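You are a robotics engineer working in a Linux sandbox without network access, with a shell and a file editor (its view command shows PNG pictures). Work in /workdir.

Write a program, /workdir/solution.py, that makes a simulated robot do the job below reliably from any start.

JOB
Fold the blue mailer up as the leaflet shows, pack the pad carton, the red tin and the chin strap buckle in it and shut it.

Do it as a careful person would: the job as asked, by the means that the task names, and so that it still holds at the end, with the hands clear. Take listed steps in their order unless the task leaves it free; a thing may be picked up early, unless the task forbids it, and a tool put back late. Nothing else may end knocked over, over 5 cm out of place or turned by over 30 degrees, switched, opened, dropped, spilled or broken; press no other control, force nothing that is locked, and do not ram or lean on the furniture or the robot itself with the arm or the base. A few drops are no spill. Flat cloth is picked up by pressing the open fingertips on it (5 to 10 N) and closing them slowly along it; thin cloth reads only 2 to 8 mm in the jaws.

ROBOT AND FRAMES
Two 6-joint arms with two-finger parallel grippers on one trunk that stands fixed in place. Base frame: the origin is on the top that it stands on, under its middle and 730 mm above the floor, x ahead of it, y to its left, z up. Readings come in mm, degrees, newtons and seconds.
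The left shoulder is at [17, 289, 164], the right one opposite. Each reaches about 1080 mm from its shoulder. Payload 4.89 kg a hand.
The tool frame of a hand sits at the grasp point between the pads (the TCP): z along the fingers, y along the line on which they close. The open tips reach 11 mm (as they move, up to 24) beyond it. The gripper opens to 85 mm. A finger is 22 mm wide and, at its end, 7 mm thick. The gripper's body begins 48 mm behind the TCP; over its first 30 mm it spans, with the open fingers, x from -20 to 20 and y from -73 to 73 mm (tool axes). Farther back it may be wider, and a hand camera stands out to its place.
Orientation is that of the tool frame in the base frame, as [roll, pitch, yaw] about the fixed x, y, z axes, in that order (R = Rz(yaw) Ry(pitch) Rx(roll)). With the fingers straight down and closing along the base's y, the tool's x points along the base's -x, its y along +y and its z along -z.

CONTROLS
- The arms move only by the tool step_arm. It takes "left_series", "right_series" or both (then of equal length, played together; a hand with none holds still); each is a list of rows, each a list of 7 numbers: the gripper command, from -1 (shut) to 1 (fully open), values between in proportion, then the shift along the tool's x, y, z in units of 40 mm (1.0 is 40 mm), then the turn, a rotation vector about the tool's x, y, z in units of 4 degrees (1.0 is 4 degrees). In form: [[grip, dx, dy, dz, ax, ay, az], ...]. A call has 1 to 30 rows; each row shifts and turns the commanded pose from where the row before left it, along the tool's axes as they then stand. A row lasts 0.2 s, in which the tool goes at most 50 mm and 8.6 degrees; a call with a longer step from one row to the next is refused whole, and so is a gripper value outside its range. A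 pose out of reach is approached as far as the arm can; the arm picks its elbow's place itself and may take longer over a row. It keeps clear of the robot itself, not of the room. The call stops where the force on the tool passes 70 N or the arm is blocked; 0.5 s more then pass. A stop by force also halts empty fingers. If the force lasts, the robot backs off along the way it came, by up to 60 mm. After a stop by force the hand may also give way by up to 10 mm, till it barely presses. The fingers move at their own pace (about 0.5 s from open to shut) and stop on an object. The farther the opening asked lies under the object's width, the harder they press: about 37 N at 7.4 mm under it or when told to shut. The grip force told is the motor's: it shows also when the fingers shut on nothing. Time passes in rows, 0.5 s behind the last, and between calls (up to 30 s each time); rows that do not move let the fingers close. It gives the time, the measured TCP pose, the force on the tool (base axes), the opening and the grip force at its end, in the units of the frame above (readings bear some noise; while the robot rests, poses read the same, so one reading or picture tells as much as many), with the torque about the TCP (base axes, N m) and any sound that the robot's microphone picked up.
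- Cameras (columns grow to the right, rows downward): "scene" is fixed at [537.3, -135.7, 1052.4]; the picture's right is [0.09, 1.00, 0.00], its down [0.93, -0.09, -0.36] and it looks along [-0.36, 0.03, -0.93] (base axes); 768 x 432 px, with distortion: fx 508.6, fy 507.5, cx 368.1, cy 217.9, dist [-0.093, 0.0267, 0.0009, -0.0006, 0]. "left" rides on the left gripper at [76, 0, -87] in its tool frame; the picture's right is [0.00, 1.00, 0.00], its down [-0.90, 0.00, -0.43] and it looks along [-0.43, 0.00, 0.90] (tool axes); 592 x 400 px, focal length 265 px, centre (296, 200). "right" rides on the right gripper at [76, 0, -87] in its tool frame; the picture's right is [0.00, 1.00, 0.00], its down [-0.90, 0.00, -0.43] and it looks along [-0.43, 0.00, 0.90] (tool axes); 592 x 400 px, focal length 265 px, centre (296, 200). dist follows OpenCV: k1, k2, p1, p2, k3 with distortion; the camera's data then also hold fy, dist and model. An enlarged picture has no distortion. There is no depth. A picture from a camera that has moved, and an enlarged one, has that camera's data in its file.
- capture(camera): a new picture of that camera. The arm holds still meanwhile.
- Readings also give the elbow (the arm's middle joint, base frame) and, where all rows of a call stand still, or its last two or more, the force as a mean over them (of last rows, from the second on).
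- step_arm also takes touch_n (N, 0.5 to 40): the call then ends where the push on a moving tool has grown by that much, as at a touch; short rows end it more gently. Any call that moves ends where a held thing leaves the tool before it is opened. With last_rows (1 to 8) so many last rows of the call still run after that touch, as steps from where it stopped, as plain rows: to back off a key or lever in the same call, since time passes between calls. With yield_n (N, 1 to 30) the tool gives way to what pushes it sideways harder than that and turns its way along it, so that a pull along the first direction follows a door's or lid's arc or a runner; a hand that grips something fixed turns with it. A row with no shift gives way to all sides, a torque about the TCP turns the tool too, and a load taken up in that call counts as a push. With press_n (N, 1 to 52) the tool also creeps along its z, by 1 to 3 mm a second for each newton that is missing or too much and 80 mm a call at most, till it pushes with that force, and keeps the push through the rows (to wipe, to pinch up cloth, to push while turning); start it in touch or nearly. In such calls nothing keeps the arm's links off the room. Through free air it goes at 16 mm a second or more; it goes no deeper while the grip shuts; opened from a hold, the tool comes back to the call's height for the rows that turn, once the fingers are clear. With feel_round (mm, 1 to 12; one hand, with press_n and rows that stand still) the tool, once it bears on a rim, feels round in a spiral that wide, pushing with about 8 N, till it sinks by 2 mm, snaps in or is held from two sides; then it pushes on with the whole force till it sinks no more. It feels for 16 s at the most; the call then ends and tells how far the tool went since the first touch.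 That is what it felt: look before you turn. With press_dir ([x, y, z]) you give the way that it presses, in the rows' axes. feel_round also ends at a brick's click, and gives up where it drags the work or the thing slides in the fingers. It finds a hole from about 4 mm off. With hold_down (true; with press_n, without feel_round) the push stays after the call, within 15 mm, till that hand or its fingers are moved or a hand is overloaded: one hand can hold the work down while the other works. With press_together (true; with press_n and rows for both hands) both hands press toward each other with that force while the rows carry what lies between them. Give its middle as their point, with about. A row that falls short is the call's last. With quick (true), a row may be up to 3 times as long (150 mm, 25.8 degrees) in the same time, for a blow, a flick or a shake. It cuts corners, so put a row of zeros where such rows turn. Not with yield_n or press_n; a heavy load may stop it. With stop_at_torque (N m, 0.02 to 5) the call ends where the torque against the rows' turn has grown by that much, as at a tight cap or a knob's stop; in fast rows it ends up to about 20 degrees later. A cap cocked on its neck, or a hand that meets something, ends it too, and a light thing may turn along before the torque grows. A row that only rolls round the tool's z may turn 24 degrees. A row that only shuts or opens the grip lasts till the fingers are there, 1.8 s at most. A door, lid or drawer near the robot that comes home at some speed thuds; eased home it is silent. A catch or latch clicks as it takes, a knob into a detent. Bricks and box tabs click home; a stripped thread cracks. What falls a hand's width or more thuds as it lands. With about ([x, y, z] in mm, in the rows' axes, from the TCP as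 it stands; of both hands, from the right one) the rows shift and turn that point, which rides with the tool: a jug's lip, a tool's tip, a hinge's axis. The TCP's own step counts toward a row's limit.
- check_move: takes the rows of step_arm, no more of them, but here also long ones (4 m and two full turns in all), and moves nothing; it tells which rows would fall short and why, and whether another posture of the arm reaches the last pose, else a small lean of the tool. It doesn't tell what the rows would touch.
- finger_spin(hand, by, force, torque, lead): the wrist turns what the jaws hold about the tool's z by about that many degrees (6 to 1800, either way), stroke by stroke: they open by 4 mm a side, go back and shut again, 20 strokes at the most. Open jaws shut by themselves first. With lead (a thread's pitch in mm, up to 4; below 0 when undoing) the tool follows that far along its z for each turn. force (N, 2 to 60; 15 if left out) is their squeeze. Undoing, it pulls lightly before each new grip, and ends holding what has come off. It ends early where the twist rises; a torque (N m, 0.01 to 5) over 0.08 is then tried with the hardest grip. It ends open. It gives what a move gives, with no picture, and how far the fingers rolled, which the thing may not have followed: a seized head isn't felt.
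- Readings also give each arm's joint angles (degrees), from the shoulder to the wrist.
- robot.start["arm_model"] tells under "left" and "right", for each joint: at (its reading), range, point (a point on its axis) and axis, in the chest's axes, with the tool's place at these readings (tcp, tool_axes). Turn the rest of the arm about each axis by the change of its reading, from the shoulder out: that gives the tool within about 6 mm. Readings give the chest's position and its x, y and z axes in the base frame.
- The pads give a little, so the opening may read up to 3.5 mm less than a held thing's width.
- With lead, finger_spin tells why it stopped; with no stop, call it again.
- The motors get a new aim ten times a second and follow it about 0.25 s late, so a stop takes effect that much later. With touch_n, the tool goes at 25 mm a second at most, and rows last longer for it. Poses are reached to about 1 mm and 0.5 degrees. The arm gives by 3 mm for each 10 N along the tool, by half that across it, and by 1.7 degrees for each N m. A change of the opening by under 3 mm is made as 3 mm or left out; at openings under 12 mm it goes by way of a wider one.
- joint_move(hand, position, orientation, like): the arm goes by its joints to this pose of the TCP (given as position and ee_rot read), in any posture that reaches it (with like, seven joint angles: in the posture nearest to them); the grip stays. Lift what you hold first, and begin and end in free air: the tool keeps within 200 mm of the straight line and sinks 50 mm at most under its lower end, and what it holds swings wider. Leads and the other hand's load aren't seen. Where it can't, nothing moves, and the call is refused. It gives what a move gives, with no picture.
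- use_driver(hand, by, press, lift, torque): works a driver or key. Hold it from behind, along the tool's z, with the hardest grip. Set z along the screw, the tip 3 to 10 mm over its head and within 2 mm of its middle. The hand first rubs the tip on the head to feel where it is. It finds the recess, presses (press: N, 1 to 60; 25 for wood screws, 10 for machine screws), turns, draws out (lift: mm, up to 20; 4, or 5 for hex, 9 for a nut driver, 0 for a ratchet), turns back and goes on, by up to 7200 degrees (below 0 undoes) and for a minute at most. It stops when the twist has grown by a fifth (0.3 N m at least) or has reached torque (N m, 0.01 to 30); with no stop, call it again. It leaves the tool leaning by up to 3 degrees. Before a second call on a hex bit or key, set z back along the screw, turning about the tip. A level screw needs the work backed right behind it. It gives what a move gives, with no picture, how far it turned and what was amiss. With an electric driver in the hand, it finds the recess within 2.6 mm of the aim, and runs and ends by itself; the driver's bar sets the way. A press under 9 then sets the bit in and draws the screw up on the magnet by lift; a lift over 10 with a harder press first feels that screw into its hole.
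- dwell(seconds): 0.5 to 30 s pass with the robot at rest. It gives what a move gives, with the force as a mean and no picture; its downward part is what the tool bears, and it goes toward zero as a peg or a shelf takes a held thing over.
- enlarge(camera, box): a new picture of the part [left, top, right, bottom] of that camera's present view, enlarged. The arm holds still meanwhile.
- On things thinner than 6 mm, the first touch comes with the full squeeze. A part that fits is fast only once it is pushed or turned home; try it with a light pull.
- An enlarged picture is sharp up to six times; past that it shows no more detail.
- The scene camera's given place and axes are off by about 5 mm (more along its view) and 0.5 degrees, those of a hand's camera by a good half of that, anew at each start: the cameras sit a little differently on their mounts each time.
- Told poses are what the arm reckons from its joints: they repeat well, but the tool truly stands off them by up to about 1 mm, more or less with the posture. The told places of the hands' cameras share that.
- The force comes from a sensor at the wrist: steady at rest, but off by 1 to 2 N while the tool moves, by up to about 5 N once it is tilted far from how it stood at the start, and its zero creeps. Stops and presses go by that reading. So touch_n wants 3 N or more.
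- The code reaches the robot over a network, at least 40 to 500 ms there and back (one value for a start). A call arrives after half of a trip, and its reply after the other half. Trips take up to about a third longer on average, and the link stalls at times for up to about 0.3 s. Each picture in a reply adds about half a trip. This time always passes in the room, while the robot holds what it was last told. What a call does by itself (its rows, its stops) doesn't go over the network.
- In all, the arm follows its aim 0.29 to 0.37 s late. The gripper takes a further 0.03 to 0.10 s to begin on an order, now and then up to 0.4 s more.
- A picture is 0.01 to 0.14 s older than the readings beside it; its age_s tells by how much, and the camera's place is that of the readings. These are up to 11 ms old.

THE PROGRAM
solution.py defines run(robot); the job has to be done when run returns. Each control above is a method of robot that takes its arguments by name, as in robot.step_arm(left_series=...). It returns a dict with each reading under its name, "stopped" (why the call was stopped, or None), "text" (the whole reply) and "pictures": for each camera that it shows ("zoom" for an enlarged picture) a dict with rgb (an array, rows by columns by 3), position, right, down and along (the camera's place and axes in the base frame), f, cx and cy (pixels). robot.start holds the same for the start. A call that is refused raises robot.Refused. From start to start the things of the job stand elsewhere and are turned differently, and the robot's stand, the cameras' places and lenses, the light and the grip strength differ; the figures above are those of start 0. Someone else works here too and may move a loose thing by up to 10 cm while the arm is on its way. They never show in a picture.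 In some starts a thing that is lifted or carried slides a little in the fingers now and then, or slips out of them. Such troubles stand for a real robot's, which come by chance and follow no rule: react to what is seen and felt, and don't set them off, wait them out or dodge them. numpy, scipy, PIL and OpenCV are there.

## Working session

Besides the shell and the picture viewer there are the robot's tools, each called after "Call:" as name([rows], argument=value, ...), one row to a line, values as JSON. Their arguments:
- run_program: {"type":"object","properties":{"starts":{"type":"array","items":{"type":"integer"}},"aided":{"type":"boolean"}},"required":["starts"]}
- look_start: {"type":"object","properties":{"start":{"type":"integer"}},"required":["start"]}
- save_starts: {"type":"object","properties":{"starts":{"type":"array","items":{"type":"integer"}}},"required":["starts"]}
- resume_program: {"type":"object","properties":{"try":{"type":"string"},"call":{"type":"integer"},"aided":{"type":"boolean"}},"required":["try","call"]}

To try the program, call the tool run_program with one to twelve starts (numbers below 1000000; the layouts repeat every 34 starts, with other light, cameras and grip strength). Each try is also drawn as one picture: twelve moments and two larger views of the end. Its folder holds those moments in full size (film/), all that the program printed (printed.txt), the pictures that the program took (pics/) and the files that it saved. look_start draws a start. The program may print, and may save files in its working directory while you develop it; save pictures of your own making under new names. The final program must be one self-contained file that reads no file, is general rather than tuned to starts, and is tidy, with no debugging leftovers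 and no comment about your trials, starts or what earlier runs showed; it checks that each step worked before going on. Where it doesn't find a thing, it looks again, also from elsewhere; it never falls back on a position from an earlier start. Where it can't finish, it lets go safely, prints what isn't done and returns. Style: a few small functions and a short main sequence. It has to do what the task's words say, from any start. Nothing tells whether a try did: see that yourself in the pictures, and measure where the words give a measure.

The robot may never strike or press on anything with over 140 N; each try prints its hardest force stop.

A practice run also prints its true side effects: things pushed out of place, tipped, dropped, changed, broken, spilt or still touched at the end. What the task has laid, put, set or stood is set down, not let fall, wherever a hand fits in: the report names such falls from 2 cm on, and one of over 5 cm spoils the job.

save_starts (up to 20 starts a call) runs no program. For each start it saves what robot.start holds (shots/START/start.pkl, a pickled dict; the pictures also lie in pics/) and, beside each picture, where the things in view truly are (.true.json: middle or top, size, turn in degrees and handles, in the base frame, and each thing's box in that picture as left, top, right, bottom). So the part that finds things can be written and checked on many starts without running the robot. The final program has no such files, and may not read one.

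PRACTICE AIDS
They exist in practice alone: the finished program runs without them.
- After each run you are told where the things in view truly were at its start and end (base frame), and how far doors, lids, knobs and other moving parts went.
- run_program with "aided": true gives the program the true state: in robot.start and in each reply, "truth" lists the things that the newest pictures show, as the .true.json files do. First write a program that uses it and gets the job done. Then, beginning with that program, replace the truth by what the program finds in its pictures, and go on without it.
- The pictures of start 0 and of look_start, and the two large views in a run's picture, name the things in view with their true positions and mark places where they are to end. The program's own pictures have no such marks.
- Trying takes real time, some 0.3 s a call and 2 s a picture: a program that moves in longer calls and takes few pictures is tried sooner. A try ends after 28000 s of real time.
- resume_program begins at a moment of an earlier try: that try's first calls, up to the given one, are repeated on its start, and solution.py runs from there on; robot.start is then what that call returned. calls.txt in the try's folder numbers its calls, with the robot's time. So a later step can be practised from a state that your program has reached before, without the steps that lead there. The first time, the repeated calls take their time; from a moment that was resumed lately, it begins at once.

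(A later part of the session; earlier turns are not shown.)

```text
truly, parts that move: blue mailer left front ear turns from 90 (shut) to 0 (open) degrees: -0 at the start, -24.4 to 144.4 on the way, 89.5 at the end; blue mailer front wall turns from 90 (shut) to 0 (open) degrees: 0 at the start, 0 to 145.3 on the way, 89.3 at the end; blue mailer left wall top turns from 90 (shut) to 0 (open) degrees: 0 at the start, -0.8 to 99.5 on the way, 87 at the end; blue mailer left outer wall turns from 90 (shut) to 0 (open) degrees: -0 at the start, -0 to 90.4 on the way, 89.6 at the end; blue mailer left inner wall turns from 90 (shut) to 0 (open) degrees: 0 at the start, 0 to 108.7 on the way, 92.3 at the end; blue mailer right outer wall turns from 90 (shut) to 0 (open) degrees: -0 at the start, -0 to 90.4 on the way, 89.6 at the end; blue mailer right inner wall turns from 90 (shut) to 0 (open) degrees: 0 at the start, 0 to 110.6 on the way, 91.2 at the end; blue mailer right back ear turns from 90 (shut) to 0 (open) degrees: 0 at the start, -37.4 to 144.7 on the way, 89.5 at the end
The pad carton has slipped from the fingers.
The pad carton has slipped from the fingers.
The red tin has slipped from the fingers.
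The chin strap buckle has slipped from the fingers.
The chin strap buckle has slipped from the fingers.
The mailer is folded, packed and shut.

start 6: the program ran to its end; ended at 1644 s after 591 calls; force stops 0; side effects: spares pads was dropped, not set down; spares tin was dropped, not set down; spares buckle was dropped, not set down; pad carton was let fall 9 cm into its place; red tin was let fall 10 cm into its place; chin strap buckle was let fall 7 cm into its place; picture: runs/097_start6/film.png
truly, at the start (base frame, mm): blue mailer middle [264.0, 57.0, 2.0], turned 92.0 degrees; pad carton middle [83.0, -261.0, 9.0], turned 36.0 degrees; blue mailer inside top [260.0, 57.0, 3.0], turned 92.0 degrees; red tin middle [129.0, 285.0, 9.0], turned 4.0 degrees; chin strap buckle middle [63.0, 272.0, 8.0], turned -91.0 degrees; vice screw bar middle [380.0, 528.0, 216.0], turned to -0.0 degrees (shut 0.0, open 200.0); vice jaw middle [380.0, 602.0, 240.0], slid to -0.0 (shut 0.0, open 80.0); blue mailer left front ear middle [354.0, -55.0, 2.0], turned to -0.0 degrees (shut 90.0, open 0.0); blue mailer front wall middle [352.0, 60.0, 2.0], turned to -0.0 degrees (shut 90.0, open 0.0); blue mailer left outer wall middle [268.0, -68.0, 2.0], turned to -0.0 degrees (shut 90.0, open 0.0); blue mailer left wall top middle [269.0, -102.0, 2.0], turned to 0.0 degrees (shut 90.0, open 0.0); blue mailer left inner wall middle [270.0, -137.0, 2.0], turned to 0.0 degrees (shut 90.0, open 0.0); blue mailer right front ear middle [347.0, 175.0, 2.0], turned to -0.0 degrees (shut 90.0, open 0.0); sanding block middle [710.0, 728.0, 185.0], turned -6.0 degrees; blue mailer right inner wall middle [258.0, 251.0, 2.0], turned to 0.0 degrees (shut 90.0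, open 0.0); blue mailer right wall top middle [259.0, 217.0, 2.0], turned to 0.0 degrees (shut 90.0, open 0.0)
truly, at the end (base frame, mm): blue mailer middle [260.0, -52.0, 2.0], turned -77.0 degrees; pad carton middle [267.0, -81.0, 12.0], turned -165.0 degrees; blue mailer inside top [263.0, -51.0, 3.0], turned -77.0 degrees; red tin middle [255.0, -12.0, 12.0], turned -140.0 degrees; chin strap buckle middle [213.0, -13.0, 11.0], turned 102.0 degrees; blue mailer right wall top middle [280.0, -140.0, 65.0], turned to 87.3 degrees (shut 90.0, open 0.0); vice jaw middle [380.0, 602.0, 240.0], slid to -0.0 (shut 0.0, open 80.0); blue mailer right lid wing middle [276.0, -132.0, 47.0], turned to 92.2 degrees (shut 90.0, open 0.0); blue mailer right outer wall middle [281.0, -143.0, 33.0], turned to 89.6 degrees (shut 90.0, open 0.0); blue mailer right inner wall middle [279.0, -136.0, 34.0], turned to 92.1 degrees (shut 90.0, open 0.0); blue mailer right front ear middle [249.0, -147.0, 32.0], turned to 89.5 degrees (shut 90.0, open 0.0); blue mailer lid middle [261.0, -52.0, 70.0], turned to 83.3 degrees (shut 90.0, open 0.0); blue mailer back wall middle [314.0, -40.0, 33.0], turned to 90.7 degrees (shut 90.0, open 0.0); blue mailer left wall top middle [239.0, 36.0, 65.0], turned to 88.6 degrees (shut 90.0, open 0.0); blue mailer tuck flap middle [208.0, -64.0, 48.0], turned to 95.6 degrees (shut 90.0, open 0.0); blue mailer front wall middle [204.0, -65.0, 33.0], turned to 89.5 degrees (shut 90.0, open 0.0)
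truly, parts that move: vice screw bar turns from 0 (shut) to 200 (open) degrees: -0 at the start, -0 to -0 on the way, -0 at the end; vice jaw slides from 0 (shut) to 80 (open) mm: -0 at the start, -0 to -0 on the way, -0 at the end; blue mailer left front ear turns from 90 (shut) to 0 (open) degrees: -0 at the start, -26 to 145 on the way, 90 at the end; blue mailer front wall turns from 90 (shut) to 0 (open) degrees: -0 at the start, -0 to 145.8 on the way, 89.5 at the end; blue mailer left outer wall turns from 90 (shut) to 0 (open) degrees: -0 at the start, -0 to 90.4 on the way, 89.6 at the end; blue mailer left wall top turns from 90 (shut) to 0 (open) degrees: 0 at the start, -0.8 to 99.6 on the way, 88.6 at the end; blue mailer left inner wall turns from 90 (shut) to 0 (open) degrees: 0 at the start, 0 to 108.7 on the way, 90.7 at the end; blue mailer right front ear turns from 90 (shut) to 0 (open) degrees: -0 at the start, -26 to 150.7 on the way, 89.5 at the end
The pad carton has slipped from the fingers.
The pad carton has slipped from the fingers.
The red tin has slipped from the fingers.
The chin strap buckle has slipped from the fingers.
Interrupted: the lid stands proud
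Stopped: the lid stands proud. Not done: pressing the lid home

start 7: the program ran to its end; ended at 1032 s after 437 calls; force stops 0; side effects: none; picture: runs/097_start7/film.png
truly, at the start (base frame, mm): blue mailer middle [163.0, -19.0, 2.0], turned 77.0 degrees; pad carton middle [116.0, -305.0, 9.0], turned 159.0 degrees; blue mailer inside top [159.0, -18.0, 3.0], turned 77.0 degrees; red tin middle [106.0, 224.0, 9.0], turned 50.0 degrees; chin strap buckle middle [332.0, 166.0, 8.0], turned 38.0 degrees; vice jaw middle [380.0, 602.0, 240.0], slid to -0.0 (shut 0.0, open 80.0); blue mailer right front ear middle [274.0, 73.0, 2.0], turned to -0.0 degrees (shut 90.0, open 0.0); blue mailer right inner wall middle [208.0, 170.0, 2.0], turned to 0.0 degrees (shut 90.0, open 0.0); blue mailer left front ear middle [220.0, -150.0, 2.0], turned to -0.0 degrees (shut 90.0, open 0.0)
truly, at the end (base frame, mm): blue mailer middle [270.0, 11.0, 2.0], turned -72.0 degrees; pad carton middle [271.0, -316.0, 9.0], turned -11.0 degrees; blue mailer inside top [274.0, 12.0, 3.0], turned -72.0 degrees; red tin middle [106.0, 224.0, 9.0], turned 50.0 degrees; chin strap buckle middle [292.0, 302.0, 8.0], turned 68.0 degrees; vice screw bar middle [380.0, 528.0, 216.0], turned to -0.0 degrees (shut 0.0, open 200.0); blue mailer left lid wing middle [294.0, 129.0, 120.0], turned to 0.2 degrees (shut 90.0, open 0.0); blue mailer right lid wing middle [358.0, -71.0, 120.0], turned to 0.1 degrees (shut 90.0, open 0.0); blue mailer tuck flap middle [328.0, 29.0, 202.0], turned to -0.0 degrees (shut 90.0, open 0.0); vice jaw middle [380.0, 602.0, 240.0], slid to -0.0 (shut 0.0, open 80.0); blue mailer lid middle [326.0, 29.0, 119.0], turned to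 -0.7 degrees (shut 90.0, open 0.0); blue mailer right wall top middle [298.0, -75.0, 65.0], turned to 87.6 degrees (shut 90.0, open 0.0); blue mailer left wall top middle [243.0, 97.0, 65.0], turned to 85.4 degrees (shut 90.0, open 0.0); blue mailer right outer wall middle [299.0, -78.0, 33.0], turned to 89.6 degrees (shut 90.0, open 0.0); blue mailer right inner wall middle [297.0, -71.0, 34.0], turned to 91.7 degrees (shut 90.0, open 0.0); blue mailer left outer wall middle [242.0, 100.0, 33.0], turned to 89.6 degrees (shut 90.0, open 0.0)
truly, parts that move: vice jaw slides from 0 (shut) to 80 (open) mm: -0 at the start, -0 to -0 on the way, -0 at the end; blue mailer right front ear turns from 90 (shut) to 0 (open) degrees: -0 at the start, -27.6 to 144.8 on the way, 89.5 at the end; blue mailer right inner wall turns from 90 (shut) to 0 (open) degrees: 0 at the start, 0 to 108.9 on the way, 91.7 at the end; blue mailer left front ear turns from 90 (shut) to 0 (open) degrees: -0 at the start, -27.6 to 144.3 on the way, 89.5 at the end; blue mailer right wall top turns from 90 (shut) to 0 (open) degrees: 0 at the start, 0 to 98.6 on the way, 87.6 at the end; blue mailer right outer wall turns from 90 (shut) to 0 (open) degrees: -0 at the start, -0 to 90.4 on the way, 89.6 at the end; blue mailer right back ear turns from 90 (shut) to 0 (open) degrees: 0 at the start, -42 to 145.6 on the way, 89.5 at the end; blue mailer front wall turns from 90 (shut) to 0 (open) degrees: 0 at the start, 0 to 146.4 on the way, 89.2 at the end
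The pad carton has slipped from the fingers.
Interrupted: the pad carton is nowhere to be seen
Stopped: the pad carton is nowhere to be seen. Not done: packing the pad carton, packing the red tin, packing the chin strap buckle, folding a wing, folding the tuck, folding a wing, shutting the lid, pressing the lid home

start 8: the program ran to its end; ended at 1690 s after 737 calls; force stops 0; side effects: none; picture: runs/097_start8/film.png
truly, at the start (base frame, mm): blue mailer middle [234.0, -94.0, 2.0], turned 53.0 degrees; pad carton middle [316.0, -286.0, 9.0], turned 25.0 degrees; blue mailer inside top [231.0, -92.0, 3.0], turned 53.0 degrees; red tin middle [160.0, 318.0, 9.0], turned 46.0 degrees; chin strap buckle middle [163.0, 222.0, 8.0], turned -164.0 degrees; vice screw bar middle [430.0, 478.0, 216.0], turned to -0.0 degrees (shut 0.0, open 200.0); blue mailer right inner wall middle [350.0, 62.0, 2.0], turned to 0.0 degrees (shut 90.0, open 0.0); vice jaw middle [430.0, 552.0, 240.0], slid to -0.0 (shut 0.0, open 80.0); blue mailer right wall top middle [330.0, 34.0, 2.0], turned to 0.0 degrees (shut 90.0, open 0.0); blue mailer right front ear middle [373.0, -54.0, 2.0], turned to -0.0 degrees (shut 90.0, open 0.0); blue mailer right outer wall middle [309.0, 6.0, 2.0], turned to -0.0 degrees (shut 90.0, open 0.0); blue mailer front wall middle [305.0, -146.0, 2.0], turned to 0.0 degrees (shut 90.0, open 0.0)
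truly, at the end (base frame, mm): blue mailer middle [308.0, -51.0, 2.0], turned -76.0 degrees; pad carton middle [322.0, -102.0, 12.0], turned -163.0 degrees; blue mailer inside top [312.0, -50.0, 3.0], turned -76.0 degrees; red tin middle [316.0, 6.0, 12.0], turned 87.0 degrees; chin strap buckle middle [297.0, -43.0, 11.0], turned -166.0 degrees; vice screw bar middle [430.0, 478.0, 216.0], turned to -0.0 degrees (shut 0.0, open 200.0); vice jaw middle [430.0, 552.0, 240.0], slid to -0.0 (shut 0.0, open 80.0); blue mailer right wall top middle [330.0, -139.0, 65.0], turned to 87.7 degrees (shut 90.0, open 0.0); blue mailer right outer wall middle [331.0, -142.0, 33.0], turned to 89.6 degrees (shut 90.0, open 0.0); blue mailer right lid wing middle [329.0, -130.0, 39.0], turned to 90.9 degrees (shut 90.0, open 0.0); blue mailer right inner wall middle [329.0, -135.0, 34.0], turned to 91.7 degrees (shut 90.0, open 0.0); blue mailer right front ear middle [299.0, -146.0, 32.0], turned to 89.5 degrees (shut 90.0, open 0.0); blue mailer lid middle [309.0, -51.0, 62.0], turned to 91.5 degrees (shut 90.0, open 0.0); blue mailer back wall middle [362.0, -38.0, 33.0], turned to 90.9 degrees (shut 90.0, open 0.0); blue mailer left wall top middle [286.0, 36.0, 65.0], turned to 87.9 degrees (shut 90.0, open 0.0); blue mailer tuck flap middle [256.0, -64.0, 32.0], turned to 88.1 degrees (shut 90.0, open 0.0)
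truly, parts that move: vice screw bar turns from 0 (shut) to 200 (open) degrees: -0 at the start, -0 to -0 on the way, -0 at the end; blue mailer right inner wall turns from 90 (shut) to 0 (open) degrees: 0 at the start, 0 to 106.8 on the way, 91.7 at the end; vice jaw slides from 0 (shut) to 80 (open) mm: -0 at the start, -0 to -0 on the way, -0 at the end; blue mailer right wall top turns from 90 (shut) to 0 (open) degrees: 0 at the start, 0 to 98.8 on the way, 87.7 at the end; blue mailer right front ear turns from 90 (shut) to 0 (open) degrees: -0 at the start, -27.9 to 145.5 on the way, 89.5 at the end; blue mailer right outer wall turns from 90 (shut) to 0 (open) degrees: -0 at the start, -0 to 90.4 on the way, 89.6 at the end; blue mailer front wall turns from 90 (shut) to 0 (open) degrees: 0 at the start, 0 to 146.7 on the way, 89.4 at the end; blue mailer left front ear turns from 90 (shut) to 0 (open) degrees: -0 at the start, -27.9 to 146.2 on the way, 89.5 at the end
The pad carton has slipped from the fingers.
The pad carton has slipped from the fingers.
The red tin has slipped from the fingers.
The red tin has slipped from the fingers.
The chin strap buckle has slipped from the fingers.
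The chin strap buckle has slipped from the fingers.
The mailer is folded, packed and shut.

start 9: the program ran to its end; ended at 1278 s after 552 calls; force stops 0; side effects: spares pads was dropped, not set down; spares tin was dropped, not set down; spares buckle was dropped, not set down; pad carton was let fall 10 cm into its place; red tin was let fall 9 cm into its place; chin strap buckle was let fall 9 cm into its place; picture: runs/097_start9/film.png
truly, at the start (base frame, mm): blue mailer middle [260.0, -99.0, 2.0], turned 120.0 degrees; pad carton middle [329.0, -392.0, 9.0], turned 114.0 degrees; blue mailer inside top [256.0, -101.0, 3.0], turned 120.0 degrees; red tin middle [286.0, 184.0, 9.0], turned 63.0 degrees; chin strap buckle middle [66.0, 164.0, 8.0], turned -171.0 degrees; blue mailer front wall middle [336.0, -56.0, 2.0], turned to 0.0 degrees (shut 90.0, open 0.0); blue mailer right front ear middle [278.0, 44.0, 2.0], turned to -0.0 degrees (shut 90.0, open 0.0); blue mailer left inner wall middle [356.0, -268.0, 2.0], turned to 0.0 degrees (shut 90.0, open 0.0); blue mailer left front ear middle [392.0, -156.0, 2.0], turned to -0.0 degrees (shut 90.0, open 0.0)
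truly, at the end (base frame, mm): blue mailer middle [312.0, -50.0, 2.0], turned -76.0 degrees; pad carton middle [317.0, -92.0, 12.0], turned 16.0 degrees; blue mailer inside top [316.0, -49.0, 3.0], turned -76.0 degrees; red tin middle [281.0, 2.0, 12.0], turned 141.0 degrees; chin strap buckle middle [324.0, -44.0, 11.0], turned -164.0 degrees; blue mailer right wall top middle [334.0, -138.0, 65.0], turned to 89.1 degrees (shut 90.0, open 0.0); blue mailer right outer wall middle [335.0, -141.0, 33.0], turned to 89.6 degrees (shut 90.0, open 0.0); blue mailer right lid wing middle [333.0, -129.0, 39.0], turned to 90.9 degrees (shut 90.0, open 0.0); blue mailer right inner wall middle [333.0, -134.0, 34.0], turned to 90.2 degrees (shut 90.0, open 0.0); blue mailer right front ear middle [303.0, -145.0, 32.0], turned to 89.5 degrees (shut 90.0, open 0.0); blue mailer lid middle [312.0, -50.0, 62.0], turned to 91.5 degrees (shut 90.0, open 0.0); blue mailer left wall top middle [290.0, 37.0, 65.0], turned to 88.0 degrees (shut 90.0, open 0.0); blue mailer back wall middle [366.0, -36.0, 33.0], turned to 90.9 degrees (shut 90.0, open 0.0); blue mailer tuck flap middle [260.0, -63.0, 32.0], turned to 88.1 degrees (shut 90.0, open 0.0); blue mailer front wall middle [257.0, -64.0, 33.0], turned to 89.3 degrees (shut 90.0, open 0.0); blue mailer left outer wall middle [289.0, 41.0, 33.0], turned to 89.6 degrees (shut 90.0, open 0.0)
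truly, parts that move: blue mailer front wall turns from 90 (shut) to 0 (open) degrees: 0 at the start, 0 to 144.1 on the way, 89.3 at the end; blue mailer right front ear turns from 90 (shut) to 0 (open) degrees: -0 at the start, -21 to 144.1 on the way, 89.5 at the end; blue mailer left inner wall turns from 90 (shut) to 0 (open) degrees: 0 at the start, 0 to 108.6 on the way, 91.4 at the end; blue mailer left front ear turns from 90 (shut) to 0 (open) degrees: -0 at the start, -21 to 144.9 on the way, 89.5 at the end; blue mailer left wall top turns from 90 (shut) to 0 (open) degrees: 0 at the start, -0.8 to 99.5 on the way, 88 at the end; blue mailer left outer wall turns from 90 (shut) to 0 (open) degrees: -0 at the start, -0 to 90.4 on the way, 89.6 at the end; blue mailer left back ear turns from 90 (shut) to 0 (open) degrees: 0 at the start, -33.3 to 143.9 on the way, 89.5 at the end; blue mailer right inner wall turns from 90 (shut) to 0 (open) degrees: 0 at the start, 0 to 109 on the way, 90.2 at the end
The pad carton has slipped from the fingers.
The pad carton has slipped from the fingers.
The red tin has slipped from the fingers.
The chin strap buckle has slipped from the fingers.
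The chin strap buckle has slipped from the fingers.
The mailer is folded, packed and shut.

start 10: the program ran to its end; ended at 1620 s after 758 calls; force stops 0; side effects: spares pads was dropped, not set down; spares tin was dropped, not set down; spares buckle was dropped, not set down; pad carton was let fall 9 cm into its place; red tin was let fall 8 cm into its place; chin strap buckle was let fall 9 cm into its place; picture: runs/097_start10/film.png
truly, at the start (base frame, mm): blue mailer middle [255.0, -20.0, 2.0], turned 103.0 degrees; pad carton middle [239.0, -368.0, 9.0], turned 171.0 degrees; chin strap buckle middle [186.0, 249.0, 8.0], turned -175.0 degrees; vice screw bar middle [430.0, 428.0, 216.0], turned to -0.0 degrees (shut 0.0, open 200.0); blue mailer left front ear middle [366.0, -113.0, 2.0], turned to -0.0 degrees (shut 90.0, open 0.0); blue mailer left inner wall middle [299.0, -209.0, 2.0], turned to 0.0 degrees (shut 90.0, open 0.0); sanding block middle [760.0, 628.0, 185.0], turned -6.0 degrees; blue mailer left wall top middle [291.0, -176.0, 2.0], turned to 0.0 degrees (shut 90.0, open 0.0); blue mailer left outer wall middle [283.0, -142.0, 2.0], turned to -0.0 degrees (shut 90.0, open 0.0)
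truly, at the end (base frame, mm): blue mailer middle [324.0, -60.0, 2.0], turned -72.0 degrees; pad carton middle [336.0, -98.0, 12.0], turned 16.0 degrees; blue mailer inside top [328.0, -59.0, 3.0], turned -72.0 degrees; red tin middle [304.0, -20.0, 12.0], turned -102.0 degrees; chin strap buckle middle [286.0, 7.0, 22.0], turned 21.0 degrees; blue mailer right lid wing middle [410.0, -143.0, 120.0], turned to 0.9 degrees (shut 90.0, open 0.0); blue mailer right wall top middle [352.0, -146.0, 65.0], turned to 88.1 degrees (shut 90.0, open 0.0); blue mailer tuck flap middle [379.0, -42.0, 202.0], turned to -0.0 degrees (shut 90.0, open 0.0); blue mailer right outer wall middle [353.0, -149.0, 33.0], turned to 89.6 degrees (shut 90.0, open 0.0); blue mailer left lid wing middle [346.0, 58.0, 120.0], turned to -0.4 degrees (shut 90.0, open 0.0); blue mailer lid middle [378.0, -42.0, 120.0], turned to -0.2 degrees (shut 90.0, open 0.0); blue mailer back wall middle [378.0, -43.0, 33.0], turned to 89.8 degrees (shut 90.0, open 0.0); blue mailer front wall middle [270.0, -78.0, 33.0], turned to 89.2 degrees (shut 90.0, open 0.0); blue mailer left wall top middle [296.0, 26.0, 65.0], turned to 88.5 degrees (shut 90.0, open 0.0); blue mailer left outer wall middle [295.0, 29.0, 33.0], turned to 89.6 degrees (shut 90.0, open 0.0); blue mailer left inner wall middle [297.0, 22.0, 34.0], turned to 90.8 degrees (shut 90.0, open 0.0)
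truly, parts that move: vice screw bar turns from 0 (shut) to 200 (open) degrees: -0 at the start, -0 to -0 on the way, -0 at the end; blue mailer left front ear turns from 90 (shut) to 0 (open) degrees: -0 at the start, -22.3 to 144.1 on the way, 89.5 at the end; blue mailer left inner wall turns from 90 (shut) to 0 (open) degrees: 0 at the start, 0 to 109.7 on the way, 90.8 at the end; blue mailer left wall top turns from 90 (shut) to 0 (open) degrees: 0 at the start, -0.8 to 99.4 on the way, 88.5 at the end; blue mailer left outer wall turns from 90 (shut) to 0 (open) degrees: -0 at the start, -0.1 to 90.4 on the way, 89.6 at the end; blue mailer right inner wall turns from 90 (shut) to 0 (open) degrees: 0 at the start, 0 to 109.4 on the way, 91.2 at the end; blue mailer front wall turns from 90 (shut) to 0 (open) degrees: 0 at the start, 0 to 144.6 on the way, 89.2 at the end; blue mailer back wall turns from 90 (shut) to 0 (open) degrees: -0 at the start, -0 to 148.6 on the way, 89.8 at the end
The pad carton has slipped from the fingers.
The red tin has slipped from the fingers.
The red tin has slipped from the fingers.
The chin strap buckle has slipped from the fingers.
The chin strap buckle has slipped from the fingers.
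Interrupted: left hand out of reach, approached as far as the arm can: row 1 (row 1: the arm would meet the other arm; short by 5.0 mm and 4.0 degrees)
Drawing the left hand back: left hand out of reach, approached as far as the arm can: row 6 (row 6: the arm would meet the other arm; short by 11.0 mm and 0.0 degrees)
Interrupted: the chin strap buckle is out of reach
Interrupted: the chin strap buckle is out of reach
Interrupted: the chin strap buckle is out of reach
Interrupted: the chin strap buckle is out of reach
Stopped: the chin strap buckle is not in the box. Not done: packing the chin strap buckle, folding a wing, folding the tuck, folding a wing, shutting the lid, pressing the lid home

start 12: the program ran to its end; ended at 1437 s after 555 calls; force stops 0; side effects: spares pads was dropped, not set down; pad carton was let fall 9 cm into its place; picture: runs/097_start12/film.png
truly, at the start (base frame, mm): blue mailer middle [210.0, 54.0, 2.0], turned 118.0 degrees; pad carton middle [127.0, -237.0, 9.0], turned -128.0 degrees; blue mailer inside top [207.0, 52.0, 3.0], turned 118.0 degrees; red tin middle [213.0, 283.0, 9.0], turned 141.0 degrees; chin strap buckle middle [37.0, 292.0, 8.0], turned -39.0 degrees; vice jaw middle [380.0, 553.0, 240.0], slid to -0.0 (shut 0.0, open 80.0); vice screw bar middle [380.0, 478.0, 216.0], turned to -0.0 degrees (shut 0.0, open 200.0); blue mailer left front ear middle [340.0, -8.0, 2.0], turned to -0.0 degrees (shut 90.0, open 0.0); blue mailer left inner wall middle [300.0, -118.0, 2.0], turned to 0.0 degrees (shut 90.0, open 0.0); blue mailer left wall top middle [284.0, -88.0, 2.0], turned to 0.0 degrees (shut 90.0, open 0.0); blue mailer front wall middle [288.0, 95.0, 2.0], turned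 to 0.0 degrees (shut 90.0, open 0.0); blue mailer left outer wall middle [268.0, -57.0, 2.0], turned to -0.0 degrees (shut 90.0, open 0.0); left finishing bench drawer middle [671.0, 746.0, 48.0], slid to 0.0 (shut 0.0, open 415.0)
truly, at the end (base frame, mm): blue mailer middle [273.0, 11.0, 2.0], turned -72.0 degrees; pad carton middle [292.0, -133.0, 24.0], turned 4.0 degrees; blue mailer inside top [277.0, 12.0, 3.0], turned -72.0 degrees; red tin middle [213.0, 283.0, 9.0], turned 141.0 degrees; chin strap buckle middle [37.0, 292.0, 8.0], turned -39.0 degrees; vice screw bar middle [380.0, 478.0, 216.0], turned to -0.0 degrees (shut 0.0, open 200.0); vice jaw middle [380.0, 553.0, 240.0], slid to -0.0 (shut 0.0, open 80.0); blue mailer left lid wing middle [295.0, 129.0, 120.0], turned to 0.1 degrees (shut 90.0, open 0.0); blue mailer right lid wing middle [361.0, -71.0, 120.0], turned to 0.1 degrees (shut 90.0, open 0.0); blue mailer tuck flap middle [330.0, 30.0, 202.0], turned to -0.0 degrees (shut 90.0, open 0.0); blue mailer lid middle [328.0, 29.0, 119.0], turned to -0.5 degrees (shut 90.0, open 0.0); blue mailer right wall top middle [301.0, -75.0, 65.0], turned to 88.0 degrees (shut 90.0, open 0.0); blue mailer left wall top middle [245.0, 97.0, 65.0], turned to 87.9 degrees (shut 90.0, open 0.0); blue mailer right outer wall middle [302.0, -78.0, 33.0], turned to 89.6 degrees (shut 90.0, open 0.0); blue mailer right inner wall middle [300.0, -71.0, 34.0], turned to 91.3 degrees (shut 90.0, open 0.0); blue mailer left outer wall middle [244.0, 100.0, 33.0], turned to 89.6 degrees (shut 90.0, open 0.0)
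truly, parts that move: vice jaw slides from 0 (shut) to 80 (open) mm: -0 at the start, -0 to -0 on the way, -0 at the end; vice screw bar turns from 0 (shut) to 200 (open) degrees: -0 at the start, -0 to -0 on the way, -0 at the end; blue mailer left front ear turns from 90 (shut) to 0 (open) degrees: -0 at the start, -22.5 to 144.5 on the way, 89.5 at the end; blue mailer left inner wall turns from 90 (shut) to 0 (open) degrees: 0 at the start, 0 to 107.7 on the way, 91.4 at the end; blue mailer left wall top turns from 90 (shut) to 0 (open) degrees: 0 at the start, -0.7 to 99.5 on the way, 87.9 at the end; blue mailer front wall turns from 90 (shut) to 0 (open) degrees: 0 at the start, 0 to 144.6 on the way, 89.1 at the end; blue mailer left outer wall turns from 90 (shut) to 0 (open) degrees: -0 at the start, -0 to 90.4 on the way, 89.6 at the end; left finishing bench drawer slides from 0 (shut) to 415 (open) mm: 0 at the start, 0 to 0 on the way, 0 at the end
The pad carton has slipped from the fingers.
The pad carton has slipped from the fingers.
Stopped: the pad carton is not in the box. Not done: packing the pad carton, packing the red tin, packing the chin strap buckle, folding a wing, folding the tuck, folding a wing, shutting the lid, pressing the lid home
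```

```bash
cd /workdir && for s in 1 2 7 12; do echo "=== $s"; grep -nE "DROP|GAVE|PACKED|STOP|wall|hold |find|in box|gripped| set" runs/097_start$s/log.txt | cut -c1-170 | tail -48; done
```

```text
=== 1
122:  wall [17.8 21.9] [314.5  74.8] [308.5  71.8]
123:  wall [29.2 40.4] [ 310.6 -157. ] [ 293.6 -165. ]
124:  find pad carton 0.59 [ 297 -178] 17.5 0
125:   in box at [135.2   3.4] 104.93807579051577
126:#396 gripped t=902 r[28.0 -56.5 30.9] F[0.3 -0.2 0.6] g2.8 | M[288.0 -42.0 3.0] -87.0 tilt 1 B=90 F=90 lI=90 lO=90 lT=89 rI=91 rO=90 rT=88 rW=1
129:hold pad carton [ 297.  -178.     0.   197.5   15. ] 48 None
130:  find pad carton 0.14 [ 360 -233] 82.0 0
133:  wall [4.9 3.9] [259.6 124.5] [231.6  88.5]
134:  wall [30.7 21.1] [ 326.2 -102.7] [330.2 -90.7]
135:  find pad carton 0.67 [ 298 -177] 19.0 0
136:   in box at [186.  -32.4] 91.02719528084998
137:hold pad carton [ 298. -177.    0.  199.   15.] 48 None
138:  find pad carton 0.14 [ 362 -232] 85.0 0
141:  wall [4.5 4. ] [265.9 122.5] [232.9  88.5]
142:  wall [30.7 21.2] [ 326.3 -102.8] [330.3 -90.8]
143:  find pad carton 0.66 [ 298 -177] 19.0 0
144:   in box at [185.9 -32.4] 91.05861901477232
145:hold pad carton [ 298. -177.    0.  289.   15.] 80 [ 273. -240.    0.  319.   15.]
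146:  find pad carton 0.27 [ 288 -176] 65.5 0
149:  wall [5. 4.] [258.7 123.6] [232.7  87.6]
150:  wall [30.7 21.3] [ 326.1 -102.7] [330.1 -90.7]
151:  find pad carton 0.67 [ 298 -177] 19.0 0
152:   in box at [186.  -32.2] 91.08099795796278
153:hold pad carton [ 298. -177.    0.  289.   15.] 80 [ 273. -240.    0.  319.   15.]
154:  find pad carton 0.3 [ 367 -235] 88.0 0
157:  wall [4.6 3.6] [264.9 120.5] [231.9  88.5]
158:  wall [30.2 21.1] [ 326.3 -102.8] [330.3 -90.8]
159:  find pad carton 0.68 [ 298 -177] 19.0 0
160:   in box at [185.9 -32.4] 91.08528246693987
161:hold pad carton [ 298. -177.    0.  289.   25.] 80 [ 273. -240.    0.  319.   25.]
162:  find pad carton 0.24 [ 367 -235] 86.5 0
165:  wall [4.7 4. ] [260.1 125.3] [232.1  89.3]
166:  wall [30.5 21.3] [ 326.3 -102. ] [330.3 -91. ]
167:  find pad carton 0.67 [ 298 -177] 19.0 0
168:   in box at [185.7 -32.2] 91.14579203689169
169:hold pad carton [ 298. -177.    0.  289.   25.] 80 [ 273. -240.    0.  319.   25.]
170:  find pad carton 0.3 [ 297 -177] 20.5 0
173:  wall [4.7 4.1] [265.8 119.7] [232.8  88.7]
174:  wall [30.5 21.1] [ 326.  -102.6] [330.  -90.6]
175:  find pad carton 0.66 [ 298 -177] 19.0 0
176:   in box at [186.2 -32.1] 91.1306187564474
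177:hold pad carton [ 298. -177.    0.  289.   35.] 80 [ 273. -240.    0.  319.   35.]
178:  find pad carton 0.27 [ 381 -227] 26.5 0
181:  wall [5.  3.9] [259.  123.6] [232.   89.6]
182:  wall [30.4 20.8] [ 326.3 -102.7] [330.3 -90.7]
183:  find pad carton 0.67 [ 298 -177] 19.0 0
184:   in box at [186.  -32.4] 91.10155498012523
185:GAVE UP the pad carton is not in the box pad carton at [185.4 -31.2 9.0] yaw -90 tilt 0
=== 2
93:  wall [39.2 30.4] [ 382.6 -100.1] [ 361.6 -100.1]
94:  find pad carton 0.6 [ 356 -105] 47.5 0
95:   in box at [119.5  -6. ] 119.47520755273729
96:#318 gripped t=757 r[27.5 -56.8 31.3] F[0.1 0.7 0.0] g2.6 | M[325.0 10.0 2.0] -72.0 tilt 0 B=90 F=89 lI=91 lO=90 lT=88 rI=90 rO=90 rT=89
100:hold pad carton [ 356.  -105.     0.   317.5  -35. ] 80 [ 145.  -160.     0.   287.5  -35. ]
101:  find pad carton 0.29 [ 427 -186] 19.0 0
104:  wall [8.4 3.8] [321.7  57.2] [319.7  40.2]
105:  wall [36.1 30.7] [ 390.9 -158.6] [ 391.9 -157.6]
106:  find pad carton 0.51 [ 359 -144] 1.0 0
107:   in box at [91.5 -2.6] 69.77188953074551
108:#357 gripped t=860 r[27.4 -56.5 30.7] F[0.2 0.2 0.0] g2.6 | M[329.0 -58.0 3.0] -69.0 tilt 0 B=90 F=90 lI=91 lO=90 lT=88 rI=90 rO=90 rT=89
111:hold pad carton [ 359. -144.    0.  271.   15.] 80 [ 325. -240.    0.  301.   15.]
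112:  find pad carton 0.59 [ 368 -139] 20.5 0
113:   in box at [156.   -4.7] 92.3415683883315
114:hold pad carton [ 368.  -139.     0.   290.5   15. ] 80 [ 325.  -240.     0.   320.5   15. ]
115:  find pad carton 0.67 [ 358 -142] 20.5 0
116:   in box at [155.8 -15.1] 92.3415683883315
117:hold pad carton [ 358.  -142.     0.   290.5   15. ] 80 [ 325.  -240.     0.   320.5   15. ]
118:  find pad carton 0.63 [ 360 -143] 22.0 0
119:   in box at [157.3 -13.5] 93.8415683883315
120:hold pad carton [ 360. -143.    0.  292.   15.] 80 [ 325. -240.    0.  322.   15.]
121:  find pad carton 0.68 [ 358 -144] 25.0 0
122:   in box at [157.7 -15.7] 96.8415683883315
123:hold pad carton [ 358. -144.    0.  295.   25.] 80 [ 325. -240.    0.  325.   25.]
124:  find pad carton 0.41 [ 342 -148] 130.0 0
127:  wall [3.7 4.3] [281.9  93. ] [284.9  92. ]
128:  wall [23.5 22.8] [383.1 -84. ] [383.1 -90. ]
129:  find pad carton 0.5 [ 357 -147] 10.0 0
130:   in box at [159.9 -17.8] 81.81725531292113
131:hold pad carton [ 357. -147.    0.  280.   15.] 80 [ 325. -220.    0.  310.   15.]
132:  find pad carton 0.65 [ 362 -143] 25.0 0
133:   in box at [157.7 -11.8] 96.81725531292113
134:hold pad carton [ 362. -143.    0.  295.   25.] 80 [ 325. -240.    0.  325.   25.]
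135:  find pad carton 0.37 [ 346 -134] 25.0 0
138:  wall [3.5 4.3] [279.9  94.1] [284.9  91.1]
139:  wall [23.7 22.7] [383.1 -83.9] [383.1 -89.9]
140:  find pad carton 0.5 [ 357 -147] 10.0 0
141:   in box at [160.1 -17.9] 81.80771555413969
142:hold pad carton [ 357. -147.    0.  280.   15.] 80 [ 325. -220.    0.  310.   15.]
143:  find pad carton 0.65 [ 362 -143] 25.0 0
144:   in box at [157.8 -11.9] 96.80771555413969
145:hold pad carton [ 362. -143.    0.  295.   35.] 80 [ 325. -240.    0.  325.   35.]
146:  find pad carton 0.31 [ 328 -107] 43.0 0
149:  wall [3.8 4.6] [282.2  94.2] [307.2 121.2]
150:  wall [23.8 22.5] [383.2 -83.9] [383.2 -89.9]
151:  find pad carton 0.51 [ 356 -148] 10.0 0
152:   in box at [160.6 -19.1] 81.879789692229
153:GAVE UP the pad carton is not in the box pad carton at [172.3 -9.3 24.0] yaw 97 tilt 90
=== 7
12:   set [290.8 300.3   5.4] 36.9
13:  find chin strap buckle 0.73 [291. 302.] 68.5 0
14:== raising the front wall
25:== raising the back wall
26:#68 gripped t=158 r[-27.9 -58.7 31.3] F[0.1 0.8 0.0] g2.9 | M[159.0 -20.0 2.0] 75.0 tilt 0 F=86 lFE=-12 rFE=-12
37:== rolling the right wall in
38:#157 gripped t=398 l[-27.1 -59.1 35.3] F[-0.8 0.8 0.7] g2.9 | M[273.0 -60.0 2.0] -72.0 tilt 0 B=78 F=85 lBE=84 lFE=84 rBE=85 rFE=84
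47:  STOP 179 stopped in row 5 (right hand): the held thing left the tool; the commanded pose is now the measured one
53:== rolling the left wall in
54:#199 gripped t=495 r[28.6 -56.8 35.3] F[-1.2 2.0 1.1] g2.9 | M[274.0 -62.0 2.0] -73.0 tilt 0 B=88 F=88 lBE=84 lFE=84 rBE=90 rFE=90 rI=92 rO=90 rT=88
67:hold pad carton [ 115. -306.    0.  430.   35.] 80 [ 271. -340.    0.  460.   35.]
68:  find pad carton 0.58 [ 112 -310] 157.0 0
69:#237 gripped 19.2 t=588 r[189.9 -226.9 11.0] F[1.0 -1.9 -2.0] g79.2 | M[274.0 -61.0 2.0] -73.0 tilt 0 B=89 F=89 lFE=90 rBE=90 rFE=90 rI=92 rO=90 rT=88
72:   set [ 270.2 -339.6    9.3] 79.2
73:  find pad carton 0.58 [ 271. -340.] 19.0 0
74:   in box at [266.2 -85.1] 91.71453102011185
75:hold pad carton [ 271. -340.    0.   19.   15.] 48 None
76:  find pad carton 0.79 [ 270. -333.] 11.5 0
77:#251 gripped 18.7 t=624 r[259.5 -82.9 7.6] F[0.3 0.4 -1.5] g47.1 | M[274.0 -61.0 2.0] -73.0 tilt 0 B=89 F=89 lid=-1 rBE=90 rFE=90 rI=92 rO=90 rT=88
81:DROP #255 u0 89 pad carton at [157.3 -0.9 9.0] yaw 89 tilt 180
85:  wall [3.8 3.5] [265.9  43.2] [233.9  -5.8]
86:  wall [57.  33.8] [ 302.4 -169.6] [ 310.4 -183.6]
87:  find pad carton 0.72 [ 314 -210] 17.5 0
88:   in box at [153.9  -4.6] 90.19721904208757
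89:#286 gripped t=699 r[28.5 -56.8 30.7] F[0.1 0.3 -0.6] g2.9 | M[274.0 -61.0 2.0] -73.0 tilt 0 B=89 F=89 lI=94 lO=90 lT=85 lid=-1 rI=92 rO=90 rT=88
92:hold pad carton [ 314.  -210.     0.   197.5  -35. ] 48 [ 271.  -240.     0.   167.5  -35. ]
93:  find pad carton 0.7 [ 316 -213] 17.5 0
94:#298 gripped 19.4 t=722 r[227.4 -23.6 10.3] F[-0.6 -1.2 -2.2] g47.1 | M[270.0 11.0 2.0] -72.0 tilt 0 B=89 F=89 lI=94 lid=-1 rI=92 rO=90 rT=88
97:   set [ 271.  -240.2    7.9] 47.1
98:  find pad carton 0.86 [ 275. -242.] 167.5 0
99:   in box at [242.2 -71.8] -120.25454986217369
100:hold pad carton [ 275.  -242.     0.   347.5   15. ] 48 None
101:  find pad carton 0.87 [ 275. -241.] 167.5 0
104:#311 gripped 0.0 t=752 r[240.7 -70.4 6.9] F[-0.9 0.3 -0.7] g43.1 | M[270.0 11.0 2.0] -72.0 tilt 0 B=89 F=89 lFE=90 lid=-1 rI=92 rO=90 rT=88
105:   in box at [241.2 -71.5] -120.25454986217369
106:hold pad carton [ 275.  -241.     0.   347.5   15. ] 48 None
107:  find pad carton 0.37 [ 270. -315.] 169.0 0
110:  wall [4.4 4. ] [265.4 119.3] [255.4 123.3]
111:  wall [30.9 22.4] [327.8 -98.2] [327.8 -93.2]
112:  find pad carton 0.39 [ 270 -315] 169.0 0
113:  find pad carton 0.39 [ 270 -315] 169.0 0
114:  find pad carton 0.39 [ 270 -315] 169.0 0
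118:  wall [4.4 4.3] [265.2 119.3] [254.2 121.3]
119:  wall [31.1 20.7] [327.7 -98.3] [327.7 -91.3]
120:  find pad carton 0.39 [ 270 -315] 169.0 0
121:  find pad carton 0.39 [ 270 -315] 169.0 0
122:  find pad carton 0.39 [ 270 -315] 169.0 0
123:GAVE UP the pad carton is nowhere to be seen pad carton at [311.6 -97.3 9.0] yaw 61 tilt 180
=== 12
103:  find pad carton 0.65 [ 291 -145] -3.5 0
104:   in box at [153.9 -31.9] 68.34119003409637
105:hold pad carton [ 291.  -145.     0.   266.5   15. ] 80 [ 275.  -240.     0.   326.5   15. ]
106:  find pad carton 0.38 [ 274 -126] 101.5 0
109:  wall [4.6 3.9] [232.2  94.4] [257.2 121.4]
110:  wall [34.8 21.6] [301.6 -95.5] [ 269.6 -102.5]
111:  find pad carton 0.65 [ 291 -145] -3.5 0
112:   in box at [153.6 -32.1] 68.25824108601131
113:hold pad carton [ 291.  -145.     0.   266.5   25. ] 80 [ 275.  -240.     0.   326.5   25. ]
114:  find pad carton 0.4 [283 -88] 13.0 0
117:  wall [4.4 4. ] [230.4  97.9] [234.4  89.9]
118:  wall [34.8 21.3] [302.6 -95.1] [ 269.6 -107.1]
119:  find pad carton 0.65 [ 291 -145] -3.5 0
120:   in box at [154.  -32.2] 68.3184424335231
121:hold pad carton [ 291.  -145.     0.   266.5   25. ] 80 [ 275.  -240.     0.   326.5   25. ]
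122:  find pad carton 0.41 [284 -90] 8.5 0
125:  wall [4.6 3.9] [228.3  77.6] [259.3 124.6]
126:  wall [34.9 21.3] [301.6 -95.3] [ 269.6 -101.3]
127:  find pad carton 0.65 [ 291 -145] -3.5 0
128:   in box at [153.8 -32.2] 68.26162326567061
129:hold pad carton [ 291.  -145.     0.    -3.5   15. ] 48 [ 275.  -240.     0.   -33.5   15. ]
130:  find pad carton 0.38 [ 294 -134] 2.5 0
133:  wall [4.3 3.9] [230.9  94.5] [234.9  66.5]
134:  wall [34.8 21.6] [301.3 -95.4] [ 273.3 -110.4]
135:  find pad carton 0.64 [ 291 -145] -3.5 0
136:   in box at [153.8 -31.9] 68.24411350322708
137:hold pad carton [ 291.  -145.     0.    -3.5   15. ] 48 [ 275.  -240.     0.   -33.5   15. ]
138:  find pad carton 0.38 [ 294 -134] 1.0 0
141:  wall [4.8 4.1] [232.3  95.6] [235.3  88.6]
142:  wall [35.  21.4] [301.8 -95.3] [ 269.8 -100.3]
143:  find pad carton 0.64 [ 291 -145] -3.5 0
144:   in box at [153.8 -32.4] 68.22421720967304
145:hold pad carton [ 291.  -145.     0.    86.5   15. ] 80 [ 275.  -240.     0.    56.5   15. ]
146:  find pad carton 0.64 [ 283 -150] 1.0 0
147:   in box at [156.  -41.6] 72.72421720967304
148:hold pad carton [ 283. -150.    0.  271.   15.] 80 [ 275. -240.    0.  331.   15.]
149:  find pad carton 0.42 [ 274 -121] 107.5 0
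152:  wall [4.7 3.9] [232.3  94.7] [235.3  90.7]
153:  wall [35.  21.4] [302.5 -95.4] [ 270.5 -109.4]
154:  find pad carton 0.65 [ 291 -145] -3.5 0
155:   in box at [153.9 -32. ] 68.32274893455883
156:hold pad carton [ 291.  -145.     0.    86.5   15. ] 80 [ 275.  -240.     0.    56.5   15. ]
157:  find pad carton 0.64 [ 282 -149] 2.5 0
158:   in box at [154.8 -41.8] 74.32274893455883
159:hold pad carton [ 282.  -149.     0.   272.5   15. ] 80 [ 275.  -240.     0.   302.5   15. ]
160:  find pad carton 0.42 [ 273 -120] 109.0 0
161:   in box at [124.5 -41.3] -179.17725106544117
162:GAVE UP the pad carton is not in the box pad carton at [142.8 -27.3 24.0] yaw 76 tilt 90
```

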